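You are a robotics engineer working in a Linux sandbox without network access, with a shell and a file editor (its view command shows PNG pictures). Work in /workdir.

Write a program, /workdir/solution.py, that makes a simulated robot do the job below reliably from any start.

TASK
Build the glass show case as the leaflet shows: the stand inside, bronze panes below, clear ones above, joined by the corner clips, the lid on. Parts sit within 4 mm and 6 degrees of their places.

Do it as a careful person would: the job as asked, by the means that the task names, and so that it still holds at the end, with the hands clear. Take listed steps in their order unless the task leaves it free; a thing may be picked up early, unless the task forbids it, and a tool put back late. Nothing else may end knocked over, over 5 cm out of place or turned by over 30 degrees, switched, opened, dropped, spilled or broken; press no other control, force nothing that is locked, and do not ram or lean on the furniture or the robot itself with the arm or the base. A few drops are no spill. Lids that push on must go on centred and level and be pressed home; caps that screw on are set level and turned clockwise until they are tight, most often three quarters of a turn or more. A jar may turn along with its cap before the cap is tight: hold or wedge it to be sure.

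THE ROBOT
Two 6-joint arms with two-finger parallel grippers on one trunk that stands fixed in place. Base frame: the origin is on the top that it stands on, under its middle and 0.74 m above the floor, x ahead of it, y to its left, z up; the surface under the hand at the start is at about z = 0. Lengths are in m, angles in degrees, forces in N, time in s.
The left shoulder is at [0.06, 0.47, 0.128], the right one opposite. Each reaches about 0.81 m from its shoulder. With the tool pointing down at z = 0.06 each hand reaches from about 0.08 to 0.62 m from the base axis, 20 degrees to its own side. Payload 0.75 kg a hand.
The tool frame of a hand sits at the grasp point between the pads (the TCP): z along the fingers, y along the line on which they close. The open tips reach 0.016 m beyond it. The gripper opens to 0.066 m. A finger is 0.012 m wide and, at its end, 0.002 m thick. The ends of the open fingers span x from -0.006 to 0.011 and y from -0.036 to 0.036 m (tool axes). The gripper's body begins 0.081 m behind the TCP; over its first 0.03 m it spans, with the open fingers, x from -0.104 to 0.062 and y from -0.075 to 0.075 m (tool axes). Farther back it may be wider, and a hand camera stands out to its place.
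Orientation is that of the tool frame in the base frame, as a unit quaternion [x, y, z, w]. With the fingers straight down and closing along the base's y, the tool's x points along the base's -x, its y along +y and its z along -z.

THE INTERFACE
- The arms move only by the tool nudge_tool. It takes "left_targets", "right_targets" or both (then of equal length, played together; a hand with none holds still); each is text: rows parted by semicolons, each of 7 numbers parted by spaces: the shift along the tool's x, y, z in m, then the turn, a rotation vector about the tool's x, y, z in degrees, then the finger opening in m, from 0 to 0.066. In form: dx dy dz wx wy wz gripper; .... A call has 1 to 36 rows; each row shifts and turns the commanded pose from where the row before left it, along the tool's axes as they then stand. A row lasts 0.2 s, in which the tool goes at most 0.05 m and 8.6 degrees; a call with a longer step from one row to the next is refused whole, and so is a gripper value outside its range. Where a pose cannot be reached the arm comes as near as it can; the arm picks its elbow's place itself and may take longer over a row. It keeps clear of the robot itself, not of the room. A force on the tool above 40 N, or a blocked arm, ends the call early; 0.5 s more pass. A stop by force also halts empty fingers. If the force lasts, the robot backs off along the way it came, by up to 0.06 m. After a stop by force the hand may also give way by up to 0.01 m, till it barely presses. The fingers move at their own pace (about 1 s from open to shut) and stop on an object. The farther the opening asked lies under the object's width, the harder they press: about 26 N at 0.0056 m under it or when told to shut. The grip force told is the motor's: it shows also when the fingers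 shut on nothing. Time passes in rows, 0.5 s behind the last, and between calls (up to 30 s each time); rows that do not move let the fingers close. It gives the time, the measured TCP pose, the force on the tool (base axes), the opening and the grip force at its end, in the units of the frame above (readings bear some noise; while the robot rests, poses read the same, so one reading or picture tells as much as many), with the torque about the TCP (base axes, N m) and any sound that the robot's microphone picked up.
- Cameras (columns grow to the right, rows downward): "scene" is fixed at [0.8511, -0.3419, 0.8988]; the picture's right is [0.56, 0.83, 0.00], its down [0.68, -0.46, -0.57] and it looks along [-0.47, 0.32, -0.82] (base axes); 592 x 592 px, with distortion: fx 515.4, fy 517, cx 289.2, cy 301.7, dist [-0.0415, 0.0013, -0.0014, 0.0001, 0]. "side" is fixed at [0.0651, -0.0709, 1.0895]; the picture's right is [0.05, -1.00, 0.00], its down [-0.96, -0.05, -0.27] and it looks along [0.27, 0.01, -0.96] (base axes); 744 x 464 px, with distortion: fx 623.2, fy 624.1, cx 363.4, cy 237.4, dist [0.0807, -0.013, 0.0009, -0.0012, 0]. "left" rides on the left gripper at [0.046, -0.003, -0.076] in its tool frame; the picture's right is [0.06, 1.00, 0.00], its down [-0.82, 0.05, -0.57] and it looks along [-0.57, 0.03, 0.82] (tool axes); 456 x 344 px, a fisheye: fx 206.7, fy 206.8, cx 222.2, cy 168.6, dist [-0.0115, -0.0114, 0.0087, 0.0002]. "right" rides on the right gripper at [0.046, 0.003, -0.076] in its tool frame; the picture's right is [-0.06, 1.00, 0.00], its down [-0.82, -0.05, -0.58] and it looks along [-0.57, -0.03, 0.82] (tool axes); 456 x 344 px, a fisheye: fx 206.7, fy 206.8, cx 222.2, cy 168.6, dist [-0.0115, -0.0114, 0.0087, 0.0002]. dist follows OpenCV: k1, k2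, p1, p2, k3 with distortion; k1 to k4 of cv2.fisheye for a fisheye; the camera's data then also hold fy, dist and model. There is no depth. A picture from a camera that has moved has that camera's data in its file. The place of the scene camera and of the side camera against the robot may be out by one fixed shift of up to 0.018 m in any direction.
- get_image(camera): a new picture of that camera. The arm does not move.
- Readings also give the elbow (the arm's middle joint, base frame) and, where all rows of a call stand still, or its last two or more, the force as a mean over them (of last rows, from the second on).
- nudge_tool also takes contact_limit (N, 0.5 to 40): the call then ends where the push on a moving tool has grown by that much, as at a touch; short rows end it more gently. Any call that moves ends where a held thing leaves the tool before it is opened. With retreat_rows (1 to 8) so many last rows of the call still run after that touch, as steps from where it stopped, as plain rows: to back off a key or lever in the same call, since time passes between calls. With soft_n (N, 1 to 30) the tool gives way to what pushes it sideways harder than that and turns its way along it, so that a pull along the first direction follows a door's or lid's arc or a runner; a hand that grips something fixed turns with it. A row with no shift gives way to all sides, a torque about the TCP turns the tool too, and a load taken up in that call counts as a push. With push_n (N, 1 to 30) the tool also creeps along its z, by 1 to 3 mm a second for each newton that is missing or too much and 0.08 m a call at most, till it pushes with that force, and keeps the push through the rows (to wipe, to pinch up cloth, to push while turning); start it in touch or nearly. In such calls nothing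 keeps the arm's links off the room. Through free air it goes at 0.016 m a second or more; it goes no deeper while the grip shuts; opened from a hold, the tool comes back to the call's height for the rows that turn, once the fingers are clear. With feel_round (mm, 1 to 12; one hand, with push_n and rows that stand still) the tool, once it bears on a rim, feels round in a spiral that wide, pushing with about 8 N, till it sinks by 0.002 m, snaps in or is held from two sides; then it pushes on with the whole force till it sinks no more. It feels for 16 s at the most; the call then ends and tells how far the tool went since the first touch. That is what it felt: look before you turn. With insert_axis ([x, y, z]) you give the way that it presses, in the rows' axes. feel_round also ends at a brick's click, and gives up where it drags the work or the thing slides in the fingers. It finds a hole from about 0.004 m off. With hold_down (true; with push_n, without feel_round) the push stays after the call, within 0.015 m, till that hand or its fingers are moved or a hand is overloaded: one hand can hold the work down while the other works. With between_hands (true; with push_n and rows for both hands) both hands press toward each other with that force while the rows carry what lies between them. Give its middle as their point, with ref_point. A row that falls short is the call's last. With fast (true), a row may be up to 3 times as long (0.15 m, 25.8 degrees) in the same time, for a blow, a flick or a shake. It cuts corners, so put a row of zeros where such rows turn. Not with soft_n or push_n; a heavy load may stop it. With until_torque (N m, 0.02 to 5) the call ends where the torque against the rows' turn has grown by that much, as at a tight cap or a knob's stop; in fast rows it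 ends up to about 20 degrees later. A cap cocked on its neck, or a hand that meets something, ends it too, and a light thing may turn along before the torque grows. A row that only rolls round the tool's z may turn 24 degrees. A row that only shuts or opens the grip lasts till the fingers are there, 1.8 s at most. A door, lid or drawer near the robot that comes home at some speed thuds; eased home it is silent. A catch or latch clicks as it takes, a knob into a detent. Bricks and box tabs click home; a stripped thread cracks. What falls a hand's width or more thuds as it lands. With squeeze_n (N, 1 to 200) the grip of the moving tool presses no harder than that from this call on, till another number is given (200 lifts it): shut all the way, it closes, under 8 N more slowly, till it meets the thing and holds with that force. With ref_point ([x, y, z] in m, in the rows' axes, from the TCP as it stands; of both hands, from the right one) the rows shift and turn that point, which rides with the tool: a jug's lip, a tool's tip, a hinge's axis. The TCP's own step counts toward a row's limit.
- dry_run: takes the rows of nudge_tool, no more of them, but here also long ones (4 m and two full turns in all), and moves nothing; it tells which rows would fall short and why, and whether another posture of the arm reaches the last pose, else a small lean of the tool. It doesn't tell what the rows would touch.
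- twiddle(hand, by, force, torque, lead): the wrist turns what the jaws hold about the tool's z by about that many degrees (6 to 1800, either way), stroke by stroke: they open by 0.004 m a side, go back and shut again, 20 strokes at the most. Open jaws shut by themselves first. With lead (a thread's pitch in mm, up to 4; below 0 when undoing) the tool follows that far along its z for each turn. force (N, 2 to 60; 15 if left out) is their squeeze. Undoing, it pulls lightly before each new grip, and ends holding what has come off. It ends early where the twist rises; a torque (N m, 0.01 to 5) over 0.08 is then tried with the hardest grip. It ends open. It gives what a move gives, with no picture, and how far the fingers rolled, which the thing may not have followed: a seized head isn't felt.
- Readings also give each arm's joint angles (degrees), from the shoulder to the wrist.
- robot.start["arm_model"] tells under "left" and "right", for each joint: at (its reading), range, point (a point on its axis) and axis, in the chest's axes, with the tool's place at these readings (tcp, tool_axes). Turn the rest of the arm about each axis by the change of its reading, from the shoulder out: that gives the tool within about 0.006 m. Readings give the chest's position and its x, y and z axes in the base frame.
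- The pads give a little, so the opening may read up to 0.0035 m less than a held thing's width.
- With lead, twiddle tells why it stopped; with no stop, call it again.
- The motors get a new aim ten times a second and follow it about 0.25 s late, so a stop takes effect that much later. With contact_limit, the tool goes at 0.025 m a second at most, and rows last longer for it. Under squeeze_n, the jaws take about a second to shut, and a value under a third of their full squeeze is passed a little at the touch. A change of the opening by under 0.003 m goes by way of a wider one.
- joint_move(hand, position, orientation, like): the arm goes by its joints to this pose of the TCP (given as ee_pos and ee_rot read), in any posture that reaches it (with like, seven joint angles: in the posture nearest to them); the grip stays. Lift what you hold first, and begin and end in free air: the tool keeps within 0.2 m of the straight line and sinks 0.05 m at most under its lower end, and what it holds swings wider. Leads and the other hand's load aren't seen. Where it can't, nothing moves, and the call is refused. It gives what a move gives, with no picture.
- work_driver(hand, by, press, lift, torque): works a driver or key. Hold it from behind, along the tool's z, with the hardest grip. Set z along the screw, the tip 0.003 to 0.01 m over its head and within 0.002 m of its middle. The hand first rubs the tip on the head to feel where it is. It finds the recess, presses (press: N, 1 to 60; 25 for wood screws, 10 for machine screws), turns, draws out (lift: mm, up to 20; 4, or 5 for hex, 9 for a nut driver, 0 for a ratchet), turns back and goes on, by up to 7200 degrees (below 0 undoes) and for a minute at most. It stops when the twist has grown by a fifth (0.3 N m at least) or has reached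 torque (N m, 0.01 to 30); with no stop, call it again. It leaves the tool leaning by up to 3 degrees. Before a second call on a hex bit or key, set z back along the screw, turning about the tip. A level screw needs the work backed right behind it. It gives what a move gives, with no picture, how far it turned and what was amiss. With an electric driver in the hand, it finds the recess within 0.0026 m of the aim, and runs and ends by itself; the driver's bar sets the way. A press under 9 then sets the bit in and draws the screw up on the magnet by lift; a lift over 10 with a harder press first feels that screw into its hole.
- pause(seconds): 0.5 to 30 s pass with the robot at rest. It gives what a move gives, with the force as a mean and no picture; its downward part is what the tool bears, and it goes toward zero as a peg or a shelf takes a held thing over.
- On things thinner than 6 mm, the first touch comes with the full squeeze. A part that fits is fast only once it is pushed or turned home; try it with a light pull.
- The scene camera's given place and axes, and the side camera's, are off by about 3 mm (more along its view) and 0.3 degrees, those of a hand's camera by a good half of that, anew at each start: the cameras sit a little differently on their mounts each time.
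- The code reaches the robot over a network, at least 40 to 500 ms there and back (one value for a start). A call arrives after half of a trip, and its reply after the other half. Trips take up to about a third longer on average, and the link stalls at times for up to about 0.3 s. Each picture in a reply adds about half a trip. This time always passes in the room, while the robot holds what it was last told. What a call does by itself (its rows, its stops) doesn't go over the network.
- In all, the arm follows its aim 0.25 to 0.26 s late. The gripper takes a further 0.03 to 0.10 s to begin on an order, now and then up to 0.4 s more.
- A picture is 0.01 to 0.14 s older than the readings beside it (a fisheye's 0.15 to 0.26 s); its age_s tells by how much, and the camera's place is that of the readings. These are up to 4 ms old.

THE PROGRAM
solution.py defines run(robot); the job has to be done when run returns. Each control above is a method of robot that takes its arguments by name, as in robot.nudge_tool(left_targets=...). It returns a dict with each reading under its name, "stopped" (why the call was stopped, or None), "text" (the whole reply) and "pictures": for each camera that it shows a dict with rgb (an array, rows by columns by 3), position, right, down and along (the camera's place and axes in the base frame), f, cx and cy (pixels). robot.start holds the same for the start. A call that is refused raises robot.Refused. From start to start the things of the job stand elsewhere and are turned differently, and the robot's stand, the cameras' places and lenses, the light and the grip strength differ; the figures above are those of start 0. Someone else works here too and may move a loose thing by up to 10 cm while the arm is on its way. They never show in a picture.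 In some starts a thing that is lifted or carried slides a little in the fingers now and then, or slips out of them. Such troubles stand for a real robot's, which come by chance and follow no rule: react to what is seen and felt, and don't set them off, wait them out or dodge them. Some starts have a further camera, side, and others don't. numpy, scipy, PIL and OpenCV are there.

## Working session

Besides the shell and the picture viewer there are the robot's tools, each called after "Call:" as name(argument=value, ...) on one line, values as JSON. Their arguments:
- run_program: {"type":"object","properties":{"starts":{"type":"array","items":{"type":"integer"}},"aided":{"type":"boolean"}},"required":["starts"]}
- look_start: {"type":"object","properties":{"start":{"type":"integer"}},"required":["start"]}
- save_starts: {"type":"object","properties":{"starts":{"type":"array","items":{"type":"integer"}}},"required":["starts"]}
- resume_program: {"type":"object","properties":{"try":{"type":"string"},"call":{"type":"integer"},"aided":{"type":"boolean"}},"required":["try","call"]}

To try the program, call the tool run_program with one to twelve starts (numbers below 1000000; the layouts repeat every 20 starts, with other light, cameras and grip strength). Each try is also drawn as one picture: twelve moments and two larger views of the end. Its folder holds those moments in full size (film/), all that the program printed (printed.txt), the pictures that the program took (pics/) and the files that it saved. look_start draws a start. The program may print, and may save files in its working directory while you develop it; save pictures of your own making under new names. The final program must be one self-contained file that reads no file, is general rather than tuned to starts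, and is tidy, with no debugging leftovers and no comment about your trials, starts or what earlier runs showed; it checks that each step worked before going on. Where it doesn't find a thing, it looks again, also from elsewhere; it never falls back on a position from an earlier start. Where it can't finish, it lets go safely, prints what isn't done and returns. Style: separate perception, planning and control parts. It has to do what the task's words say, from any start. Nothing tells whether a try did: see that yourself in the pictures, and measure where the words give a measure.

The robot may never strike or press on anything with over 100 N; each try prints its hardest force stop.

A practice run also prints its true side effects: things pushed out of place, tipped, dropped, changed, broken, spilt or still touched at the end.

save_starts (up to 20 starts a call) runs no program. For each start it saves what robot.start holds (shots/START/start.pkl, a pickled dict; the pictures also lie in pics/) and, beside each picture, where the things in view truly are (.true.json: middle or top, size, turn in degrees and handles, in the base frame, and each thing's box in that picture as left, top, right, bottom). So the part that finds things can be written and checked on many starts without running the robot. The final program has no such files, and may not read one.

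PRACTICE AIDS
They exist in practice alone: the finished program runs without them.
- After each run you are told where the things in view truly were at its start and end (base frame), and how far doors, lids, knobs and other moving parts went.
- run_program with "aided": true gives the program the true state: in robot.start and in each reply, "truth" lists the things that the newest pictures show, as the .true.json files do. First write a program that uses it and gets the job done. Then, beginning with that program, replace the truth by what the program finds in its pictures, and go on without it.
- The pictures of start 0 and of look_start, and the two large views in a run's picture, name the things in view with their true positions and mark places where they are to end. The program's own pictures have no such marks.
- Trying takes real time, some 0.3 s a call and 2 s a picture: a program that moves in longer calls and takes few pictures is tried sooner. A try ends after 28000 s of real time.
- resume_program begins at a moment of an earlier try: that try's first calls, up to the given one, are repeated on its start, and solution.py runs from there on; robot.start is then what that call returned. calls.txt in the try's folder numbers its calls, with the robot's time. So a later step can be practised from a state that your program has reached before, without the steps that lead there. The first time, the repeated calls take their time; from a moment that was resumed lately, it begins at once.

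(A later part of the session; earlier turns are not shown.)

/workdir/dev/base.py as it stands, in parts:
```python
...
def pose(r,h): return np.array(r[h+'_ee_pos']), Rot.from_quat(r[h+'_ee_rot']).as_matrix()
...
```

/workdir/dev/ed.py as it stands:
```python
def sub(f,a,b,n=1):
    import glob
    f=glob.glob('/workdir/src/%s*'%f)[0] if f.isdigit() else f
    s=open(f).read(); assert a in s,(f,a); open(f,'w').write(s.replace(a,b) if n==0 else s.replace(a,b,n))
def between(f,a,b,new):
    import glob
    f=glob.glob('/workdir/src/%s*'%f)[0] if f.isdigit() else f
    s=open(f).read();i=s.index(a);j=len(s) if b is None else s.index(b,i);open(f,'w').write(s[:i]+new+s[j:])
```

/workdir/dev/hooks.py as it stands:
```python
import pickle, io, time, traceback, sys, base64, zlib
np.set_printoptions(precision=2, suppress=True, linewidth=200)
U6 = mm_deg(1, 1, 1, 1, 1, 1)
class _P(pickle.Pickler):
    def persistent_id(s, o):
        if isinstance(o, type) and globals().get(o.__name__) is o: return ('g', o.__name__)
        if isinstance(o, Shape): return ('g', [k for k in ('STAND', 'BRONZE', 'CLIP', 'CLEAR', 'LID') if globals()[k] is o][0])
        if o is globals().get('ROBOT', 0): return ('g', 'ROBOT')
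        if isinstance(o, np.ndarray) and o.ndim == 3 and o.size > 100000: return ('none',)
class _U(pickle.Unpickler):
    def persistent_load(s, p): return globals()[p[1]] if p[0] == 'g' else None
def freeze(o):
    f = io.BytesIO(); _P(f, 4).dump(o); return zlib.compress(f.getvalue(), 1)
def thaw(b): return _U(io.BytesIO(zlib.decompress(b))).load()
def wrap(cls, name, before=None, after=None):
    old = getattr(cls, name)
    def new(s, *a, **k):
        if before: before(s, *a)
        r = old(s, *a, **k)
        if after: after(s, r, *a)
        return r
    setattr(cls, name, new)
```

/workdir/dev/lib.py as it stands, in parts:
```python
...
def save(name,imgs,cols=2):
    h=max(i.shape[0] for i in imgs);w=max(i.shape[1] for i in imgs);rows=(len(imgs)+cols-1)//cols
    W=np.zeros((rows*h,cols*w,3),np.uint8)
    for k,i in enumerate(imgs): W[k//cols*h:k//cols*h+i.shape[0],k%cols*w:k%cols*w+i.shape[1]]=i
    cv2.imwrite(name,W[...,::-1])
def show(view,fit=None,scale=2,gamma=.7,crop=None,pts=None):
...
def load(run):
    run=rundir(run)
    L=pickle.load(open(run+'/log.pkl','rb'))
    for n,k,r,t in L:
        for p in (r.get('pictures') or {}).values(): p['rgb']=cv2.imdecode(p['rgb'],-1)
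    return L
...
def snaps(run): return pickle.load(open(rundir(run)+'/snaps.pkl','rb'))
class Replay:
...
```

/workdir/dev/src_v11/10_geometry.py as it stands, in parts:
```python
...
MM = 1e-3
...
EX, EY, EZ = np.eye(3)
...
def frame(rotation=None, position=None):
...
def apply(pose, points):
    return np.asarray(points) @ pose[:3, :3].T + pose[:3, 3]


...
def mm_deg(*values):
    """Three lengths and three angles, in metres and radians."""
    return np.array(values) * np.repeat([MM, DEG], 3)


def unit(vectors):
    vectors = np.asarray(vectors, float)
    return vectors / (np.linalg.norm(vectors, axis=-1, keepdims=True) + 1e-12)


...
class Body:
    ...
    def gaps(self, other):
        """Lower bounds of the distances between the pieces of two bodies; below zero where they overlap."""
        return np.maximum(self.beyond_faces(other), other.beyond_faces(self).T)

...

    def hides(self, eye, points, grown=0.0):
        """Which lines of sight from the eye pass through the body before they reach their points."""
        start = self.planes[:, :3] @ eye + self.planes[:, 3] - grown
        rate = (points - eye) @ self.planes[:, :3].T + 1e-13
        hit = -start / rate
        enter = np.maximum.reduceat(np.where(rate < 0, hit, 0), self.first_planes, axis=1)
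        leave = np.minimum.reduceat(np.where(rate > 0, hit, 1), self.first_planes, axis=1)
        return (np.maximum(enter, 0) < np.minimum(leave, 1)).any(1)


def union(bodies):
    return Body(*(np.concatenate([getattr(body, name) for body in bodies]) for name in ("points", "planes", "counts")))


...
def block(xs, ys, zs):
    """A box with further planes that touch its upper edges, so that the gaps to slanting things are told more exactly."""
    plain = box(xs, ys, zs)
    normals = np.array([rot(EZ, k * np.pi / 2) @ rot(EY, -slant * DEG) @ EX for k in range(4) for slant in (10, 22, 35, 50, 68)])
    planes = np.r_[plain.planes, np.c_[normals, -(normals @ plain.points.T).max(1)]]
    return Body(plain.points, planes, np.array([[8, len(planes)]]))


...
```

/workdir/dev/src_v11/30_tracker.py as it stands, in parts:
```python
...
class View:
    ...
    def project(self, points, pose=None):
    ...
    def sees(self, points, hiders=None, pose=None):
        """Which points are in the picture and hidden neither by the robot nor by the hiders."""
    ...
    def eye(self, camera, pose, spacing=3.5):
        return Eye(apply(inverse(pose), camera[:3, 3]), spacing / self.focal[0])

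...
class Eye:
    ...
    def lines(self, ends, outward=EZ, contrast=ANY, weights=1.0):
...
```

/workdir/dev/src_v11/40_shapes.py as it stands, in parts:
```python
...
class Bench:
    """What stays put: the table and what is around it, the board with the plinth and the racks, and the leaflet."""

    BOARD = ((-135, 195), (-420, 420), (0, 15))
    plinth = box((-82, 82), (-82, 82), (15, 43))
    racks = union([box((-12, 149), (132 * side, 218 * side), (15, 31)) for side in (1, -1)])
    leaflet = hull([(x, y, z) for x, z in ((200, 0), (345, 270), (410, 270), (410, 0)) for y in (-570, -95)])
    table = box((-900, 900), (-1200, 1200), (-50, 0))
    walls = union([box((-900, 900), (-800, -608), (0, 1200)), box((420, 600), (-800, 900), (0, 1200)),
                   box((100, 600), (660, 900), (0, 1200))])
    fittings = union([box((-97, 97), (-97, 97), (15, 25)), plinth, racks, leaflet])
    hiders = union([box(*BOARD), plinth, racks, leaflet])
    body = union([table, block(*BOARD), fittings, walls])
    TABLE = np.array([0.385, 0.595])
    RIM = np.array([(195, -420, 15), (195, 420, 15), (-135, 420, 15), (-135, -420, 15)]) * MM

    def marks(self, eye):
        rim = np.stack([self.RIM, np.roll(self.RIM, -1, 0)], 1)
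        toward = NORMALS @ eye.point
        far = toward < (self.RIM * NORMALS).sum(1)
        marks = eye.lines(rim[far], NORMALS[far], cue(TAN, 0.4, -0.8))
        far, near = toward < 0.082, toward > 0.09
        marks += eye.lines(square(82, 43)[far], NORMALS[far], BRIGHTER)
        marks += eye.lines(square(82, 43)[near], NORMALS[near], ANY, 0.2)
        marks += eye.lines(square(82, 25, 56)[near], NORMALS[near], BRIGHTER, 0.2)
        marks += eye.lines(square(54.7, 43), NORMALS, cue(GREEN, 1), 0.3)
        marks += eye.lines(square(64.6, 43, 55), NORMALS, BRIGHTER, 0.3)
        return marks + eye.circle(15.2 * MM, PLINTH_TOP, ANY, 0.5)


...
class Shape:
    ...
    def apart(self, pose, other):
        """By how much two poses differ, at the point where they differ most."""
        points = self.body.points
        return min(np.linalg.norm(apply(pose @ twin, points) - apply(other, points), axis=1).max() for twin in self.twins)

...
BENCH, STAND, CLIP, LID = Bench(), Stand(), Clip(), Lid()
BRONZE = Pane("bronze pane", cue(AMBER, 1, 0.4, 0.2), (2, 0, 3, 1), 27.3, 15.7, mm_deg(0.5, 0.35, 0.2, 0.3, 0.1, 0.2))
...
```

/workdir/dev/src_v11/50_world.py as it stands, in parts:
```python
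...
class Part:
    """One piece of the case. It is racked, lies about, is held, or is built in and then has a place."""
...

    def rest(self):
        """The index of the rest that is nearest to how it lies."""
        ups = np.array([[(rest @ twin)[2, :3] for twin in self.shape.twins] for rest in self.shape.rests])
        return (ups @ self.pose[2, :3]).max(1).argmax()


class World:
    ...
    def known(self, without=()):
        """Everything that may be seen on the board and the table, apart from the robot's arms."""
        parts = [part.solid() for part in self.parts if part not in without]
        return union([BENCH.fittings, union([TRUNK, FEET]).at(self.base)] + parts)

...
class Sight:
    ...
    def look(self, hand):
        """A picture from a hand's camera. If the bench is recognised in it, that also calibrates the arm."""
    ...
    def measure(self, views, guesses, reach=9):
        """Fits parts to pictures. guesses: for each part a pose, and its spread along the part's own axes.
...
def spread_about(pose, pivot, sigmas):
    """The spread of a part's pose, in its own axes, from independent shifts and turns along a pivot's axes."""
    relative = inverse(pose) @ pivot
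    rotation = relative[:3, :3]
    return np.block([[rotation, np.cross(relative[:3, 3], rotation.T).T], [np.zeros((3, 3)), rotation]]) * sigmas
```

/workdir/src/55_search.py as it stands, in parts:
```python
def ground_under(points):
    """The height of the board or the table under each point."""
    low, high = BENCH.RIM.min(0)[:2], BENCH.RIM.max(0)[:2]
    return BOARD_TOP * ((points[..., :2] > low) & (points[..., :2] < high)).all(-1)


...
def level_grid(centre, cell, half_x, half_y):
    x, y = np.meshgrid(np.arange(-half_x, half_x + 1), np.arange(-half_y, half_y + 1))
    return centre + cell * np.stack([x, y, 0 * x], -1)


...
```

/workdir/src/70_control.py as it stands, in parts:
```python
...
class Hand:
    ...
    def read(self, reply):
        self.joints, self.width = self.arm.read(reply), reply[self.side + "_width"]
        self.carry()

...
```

View /workdir/v/b.png

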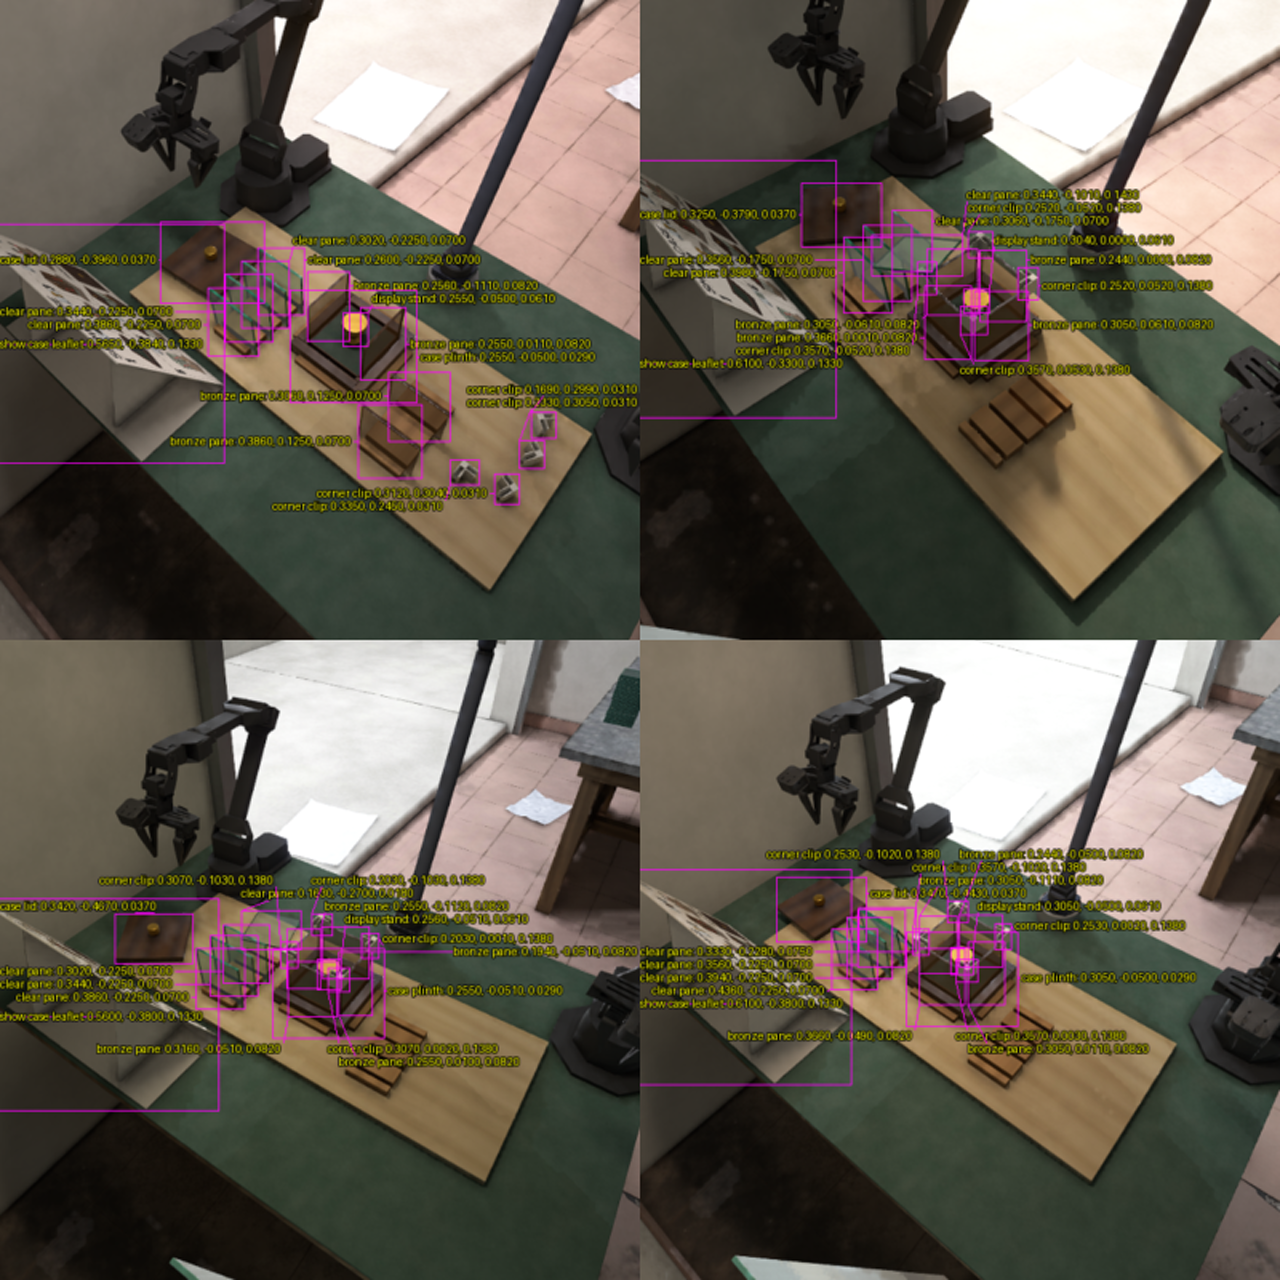

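```bash
cd /workdir; cat > dev/t22.py <<'E'
exec(open('dev/lib.py').read())
L=load('26:493');S={i:b for tag,i,b in snaps('26:493') if tag=='look'}
ims=[]
for i in (61,63,65,67):
    ROBOT=Replay(L,i-1);sight,hand=thaw(S[i-1]);v=sight.look(hand);print(v.pose[:3,3]/MM,v.located)
    ims.append(show(v,None,1.6))
print(sight.world.forgotten[0].pose.round(3))
print([t for t in L[61][2]['truth'] if 'pane' in t['name']][:2])
save('v/a.png',ims,2)
E
python3 dev/t22.py
```

```text
[-108.19  217.63  254.63] True
[ 72.5  254.5  211.44] True
[-32.71 282.96 211.86] True
[ 17.87 158.85 289.33] True
[[ 0.43 -0.89  0.13 -0.03]
 [ 0.88  0.45  0.12  0.07]
 [-0.17  0.06  0.98  0.1 ]
 [ 0.    0.    0.    1.  ]]
[{'name': 'bronze pane', 'centre': [0.244, 0.092, 0.034], 'size': [0.109, 0.005, 0.109], 'yaw': -91.0, 'tilt': 90, 'foot_top_z': [0.031, 0.036]}, {'name': 'clear pane', 'centre': [0.26, -0.225, 0.07], 'size': [0.109, 0.005, 0.109], 'yaw': -90.0, 'tilt': 0, 'foot_top_z': [0.015, 0.124]}]
```

View /workdir/v/a.png

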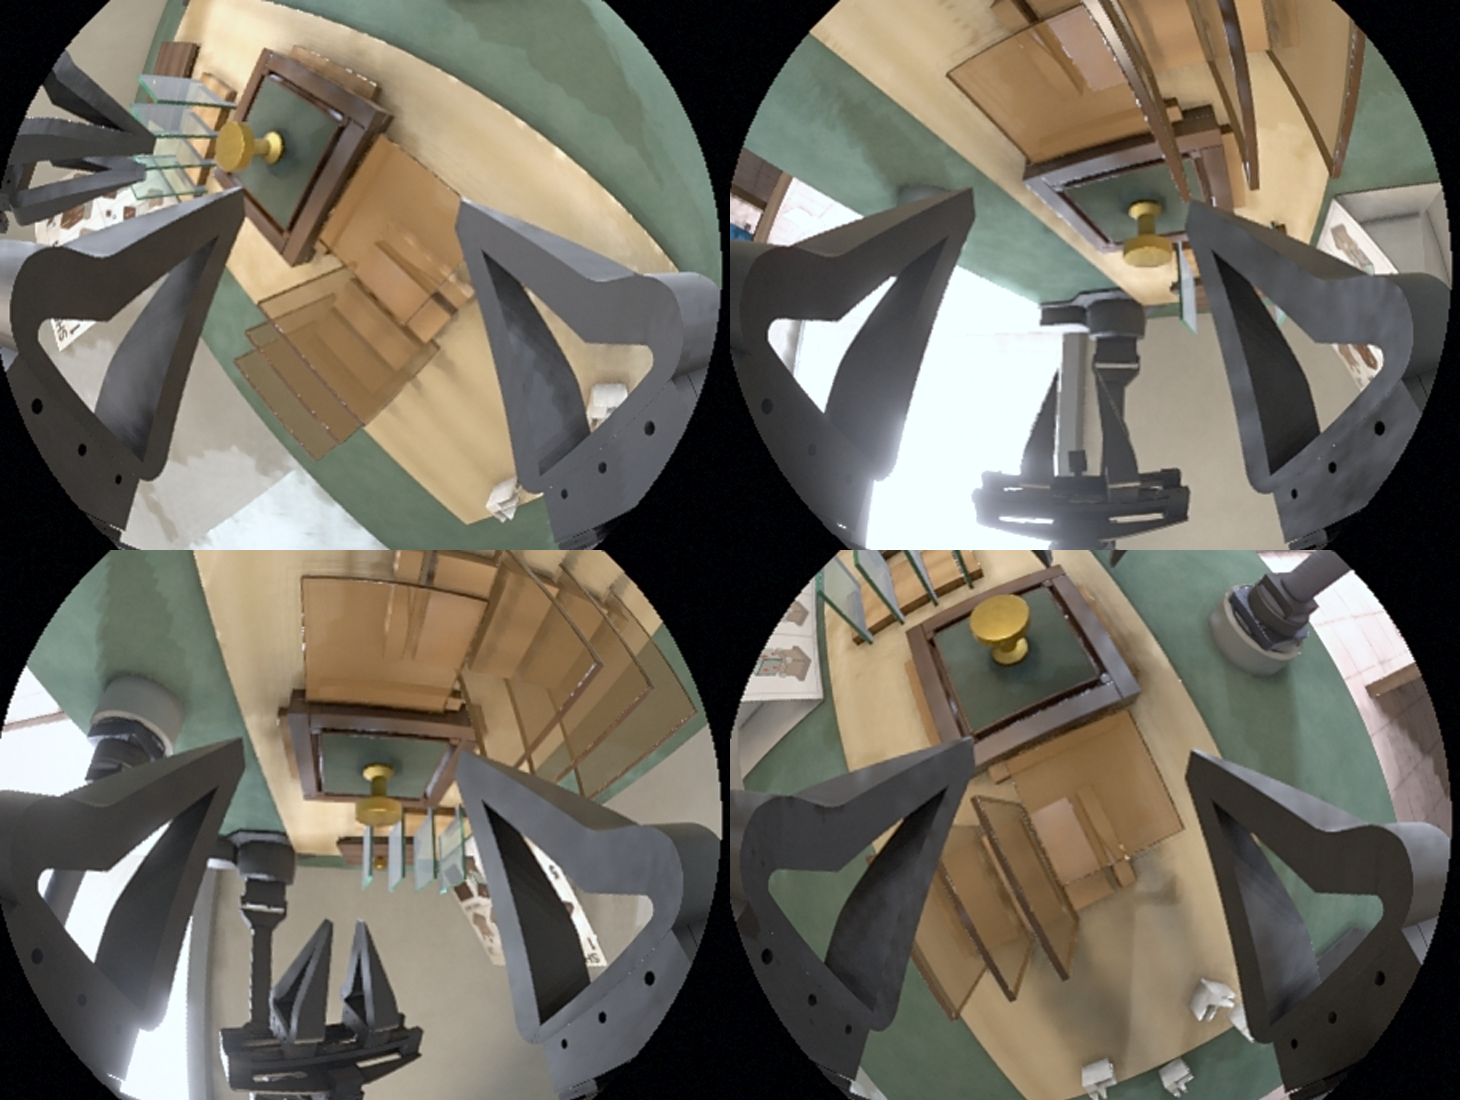

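```bash
cd /workdir; cat > src/57_fallen.py <<'E'
class Lines:
    """The edges in one picture: for each pixel, how plain an edge is there, and the plane through the eye in which it lies."""

    def __init__(self, view):
        self.view, logs = view, np.log(view.smooth + 10)
        dx, dy = (cv2.Sobel(logs, -1, *order) / 8 for order in ((1, 0), (0, 1)))
        doubled = cv2.GaussianBlur(np.dstack([(dx * dx - dy * dy).mean(-1), (2 * dx * dy).mean(-1)]), (0, 0), 1)
        strength, angle = np.linalg.norm(doubled, axis=-1), np.arctan2(doubled[..., 1], doubled[..., 0]) / 2
        pixels = np.stack(np.meshgrid(*map(np.arange, view.size)), -1)
        rays = view.rays(pixels)
        self.normals = unit(np.cross(rays, view.rays(pixels + np.dstack([-np.sin(angle), np.cos(angle)]))))
        seen = np.array([view.sees(view.pose[:3, 3] + 0.5 * row) for row in rays])
        self.weights = seen * strength / (strength + 0.03 ** 2)

    def at(self, points):
        columns, rows = np.moveaxis(np.clip(np.rint(self.view.project(points)), 0, self.view.size - 1).astype(int), -1, 0)
        return self.weights[rows, columns], self.normals[rows, columns]


class PaneSearch:
    """Looks for a fallen pane, however it lies: finds bits of edges on which the pictures agree, and lays squares through them."""

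    CELL, RANGE, SIDE = 2.5 * MM, 0.22, 109 * MM
    CONVINCING = 0.4

    def __init__(self, sight, views, shape):
        self.sight, self.views, self.shape = sight, views, shape
        self.lines, self.known = [Lines(view) for view in views], sight.world.known()

    def agreement(self, points, directions):
        """The share of the pictures that show edges through points, in these directions."""
        found = (lines.at(points) for lines in self.lines)
        return sum(weights * np.exp(-((normals * directions).sum(-1) / 0.12) ** 2) for weights, normals in found) / len(self.lines)

    def bits(self, spot):
        """The plainest bits of edges about a spot that belong to nothing known, as points and directions."""
        half, kept = int(self.RANGE / self.CELL), []
        for height in np.arange(2 * MM, 0.24, self.CELL):
            points = level_grid(np.r_[spot, height], self.CELL, half, half).reshape(-1, 3)
            points = points[sum(lines.at(points)[0] for lines in self.lines) > 0.4 * len(self.lines)]
            points = points[(self.known.distances(points) > 3 * MM) & (height > ground_under(points) + MM)]
            normals = [lines.at(points)[1] for lines in self.lines]
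            directions = unit([np.cross(one, other) for one, other in itertools.combinations(normals, 2)])
            scores = self.agreement(points, directions)
            kept.append(np.c_[points, directions[scores.argmax(0), np.arange(len(points))], scores.max(0)])
        kept = np.concatenate(kept)
        kept = kept[np.argsort(-kept[:, 6])]
        firsts = np.sort(np.unique(np.floor(kept[:, :3] / (6 * MM)), axis=0, return_index=True)[1])[:1500]
        return kept[firsts, :3], kept[firsts, 3:6]

    def squares(self, points, directions):
        """The poses of the panes that have two of the bits on neighbouring sides."""
        one, other = np.nonzero(np.triu(np.abs(directions @ directions.T) < 0.1))
        normals = unit(np.cross(directions[one], directions[other]))
        axes = np.stack([directions[one], normals, np.cross(directions[one], normals)], -1)
        steps = np.einsum("ni,nij->nj", points[other] - points[one], axes)
        good = (np.abs(steps[:, 1]) < 2.5 * MM) & (np.abs(np.abs(steps[:, ::2]) - 0.06) < 0.052).all(1)
        axes, steps, poses = axes[good], steps[good], np.tile(np.eye(4), (good.sum(), 1, 1))
        poses[:, :3, 3] = points[one[good]] + axes[..., 0] * (steps[:, :1] - np.sign(steps[:, :1]) * self.SIDE / 2)
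        poses[:, :3, :3] = axes * np.c_[np.ones(len(axes)), np.sign(steps[:, [2, 2]])][:, None]
        return poses

    def likeness(self, poses):
        """How plainly the pictures show all four sides of panes."""
        ends = self.shape.edges[:4] * (1, 0, 1)
        marks = ends[:, :1] + np.linspace(0.08, 0.92, 8)[:, None] * np.diff(ends, axis=1)
        points = np.einsum("nij,smj->nsmi", poses[:, :3, :3], marks) + poses[:, None, None, :3, 3]
        return np.sqrt(self.agreement(points, unit(points[:, :, -1:] - points[:, :, :1])).mean(-1)).mean(-1)

    def is_free(self, pose):
        """Whether a pane could lie so: not in the ground or in a known thing, and not just where a known pane is."""
        part, middle = Part(self.shape, pose), self.SIDE / 2 * EZ
        twin = any(np.linalg.norm(apply(pose, middle) - apply(other.pose, middle)) < 12 * MM
                   for other in self.sight.world.parts if isinstance(other.shape, Pane))
        return not twin and part.body().gaps(union([self.known, BENCH.ground])).min() > -7 * MM

    def best(self, spot):
        """The likeliest pane about a spot, or None."""
        poses, chosen = self.squares(*self.bits(spot)), []
        for pose in filter(self.is_free, poses[np.argsort(-self.likeness(poses))[:2000]]):
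            if len(chosen) < 8 and all(self.shape.apart(pose, other) > 8 * MM for other in chosen):
                chosen.append(pose)
        parts = [Part(self.shape, pose) for pose in chosen]
        findings = [self.sight.measure(self.views, {part: (part.pose, part.fallen_spread(3))}, 10)[part] for part in parts]
        findings = [found for found in findings if found.support > self.CONVINCING and self.is_free(found.pose)]
        return Part(self.shape, max(findings, key=lambda found: found.support).pose) if findings else None


E
python3 - <<'E'
exec(open('dev/ed.py').read())
sub('10','''    def hides(self, eye''','''    def distances(self, points):
        """Lower bounds of how far points are from the body."""
        return np.maximum.reduceat(points @ self.planes[:, :3].T + self.planes[:, 3], self.first_planes, axis=1).min(1)

    def hides(self, eye''')
sub('40','''    body = union([table, block(*BOARD), fittings, walls])''','''    ground = union([table, block(*BOARD)])
    body = union([ground, fittings, walls])''')
sub('50','''    def rest(self):''','''    def fallen_spread(self, size):
        """The spread of its pose when it may be off in every way by some millimetres and degrees."""
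        return spread_about(self.pose, frame(None, self.body().points.mean(0)), size * mm_deg(1, 1, 1, 1, 1, 1))

    def rest(self):''')
E
cat > dev/t22.py <<'E'
exec(open('dev/lib.py').read())
L=load('26:493');S={i:b for tag,i,b in snaps('26:493') if tag=='look'}
V=[]
for i in range(61,91,2):
    ROBOT=Replay(L,i-1);sight,hand=thaw(S[i-1]);v=sight.look(hand);V.append(v)
V=V[:int(sys.argv[1])]
spot=sight.world.forgotten[0].pose[:2,3]
t=time.time();P=PaneSearch(sight,V,BRONZE);print(time.time()-t)
pts,dirs=P.bits(spot);print(len(pts),time.time()-t)
Q=P.squares(pts,dirs);lk=P.likeness(Q);print(len(Q),time.time()-t)
for k in np.argsort(-lk)[:8]: print(lk[k].round(2),apply(Q[k],(0,0,.0545))/MM,Q[k][:3,1],P.is_free(Q[k]))
wrap(Sight,'measure',None,lambda s,r,*a:[print('meas %.2f %d'%(f.support,f.count),apply(f.pose,(0,0,.0545))/MM,f.pose[:3,1]) for f in r.values()])
p=P.best(spot);print(time.time()-t)
save('v/a.png',[show(v,None,1.6,pts=pts) for v in V[:4]],2)
E
python3 dev/t22.py 4; python3 dev/t22.py 8
```

```text
2.567260265350342
1500 16.366639852523804
6962 16.880187034606934
0.77 [-1.94  5.25 47.44] [-0.02  0.   -1.  ] True
0.76 [-1.67  4.75 46.06] [-0.03 -0.    1.  ] True
0.75 [-1.8   5.06 47.48] [ 0.   -0.05 -1.  ] True
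0.75 [-11.17 140.23  31.83] [-0.02  0.01 -1.  ] True
0.75 [-2.07  5.31 45.06] [-0.02  0.04 -1.  ] True
0.74 [-1.49  5.35 46.99] [-0. -0.  1.] True
0.74 [-1.79  9.87 47.03] [ 0. -0.  1.] True
0.74 [-1.82  6.76 48.47] [ 0.02 -0.05 -1.  ] True
meas 0.37 116 [-5.96  2.82 50.3 ] [ 0.02 -0.03 -1.  ]
meas 0.49 82 [-5.93  2.92 50.62] [ 0.02 -0.02 -1.  ]
meas 0.49 189 [-10.2  141.02  34.83] [-0. -0. -1.]
meas 0.52 132 [-7.87  9.43 49.81] [-0.05  0.08  1.  ]
meas 0.51 132 [-6.76 11.32 52.36] [ 0.03 -0.09 -1.  ]
meas 0.51 124 [-6.78  9.47 50.34] [ 0.04 -0.08 -1.  ]
meas 0.50 191 [ -9.97 141.17  35.06] [-0.   -0.01  1.  ]
meas 0.55 122 [-6.73 13.48 54.22] [-0.    0.07  1.  ]
31.510614156723022
2.5640645027160645
1500 16.37283968925476
15398 17.415849208831787
0.75 [ 0.69  5.23 47.85] [-0.02 -0.01 -1.  ] True
0.75 [ 0.46  5.24 46.85] [-0.02  0.01 -1.  ] True
0.75 [ 0.38  4.74 48.44] [ 0.02 -0.01  1.  ] True
0.75 [ 0.66  4.95 47.45] [-0.    0.01  1.  ] True
0.75 [ 0.7   4.95 46.8 ] [-0. -0.  1.] True
0.75 [ 0.55  5.23 47.21] [-0.02  0.   -1.  ] True
0.74 [ 1.67  4.95 47.18] [-0.  0.  1.] True
0.74 [ 0.62  5.25 46.02] [-0.02  0.03 -1.  ] True
meas 0.43 185 [-7.12  5.82 48.43] [ 0.07 -0.1  -0.99]
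meas 0.43 179 [-6.22  6.29 48.94] [-0.05  0.1   0.99]
meas 0.53 318 [ -9.4  138.46  35.74] [-0.    0.08  1.  ]
meas 0.44 190 [-7.33  6.37 49.  ] [ 0.08 -0.11 -0.99]
meas 0.43 184 [-7.27  6.14 48.93] [ 0.08 -0.11 -0.99]
meas 0.44 190 [-7.06  6.45 48.74] [ 0.07 -0.1  -0.99]
meas 0.50 242 [-5.59  9.94 50.32] [ 0.04 -0.07 -1.  ]
meas 0.52 334 [ -9.54 138.46  35.71] [ 0.01 -0.09 -1.  ]
44.06703305244446
```

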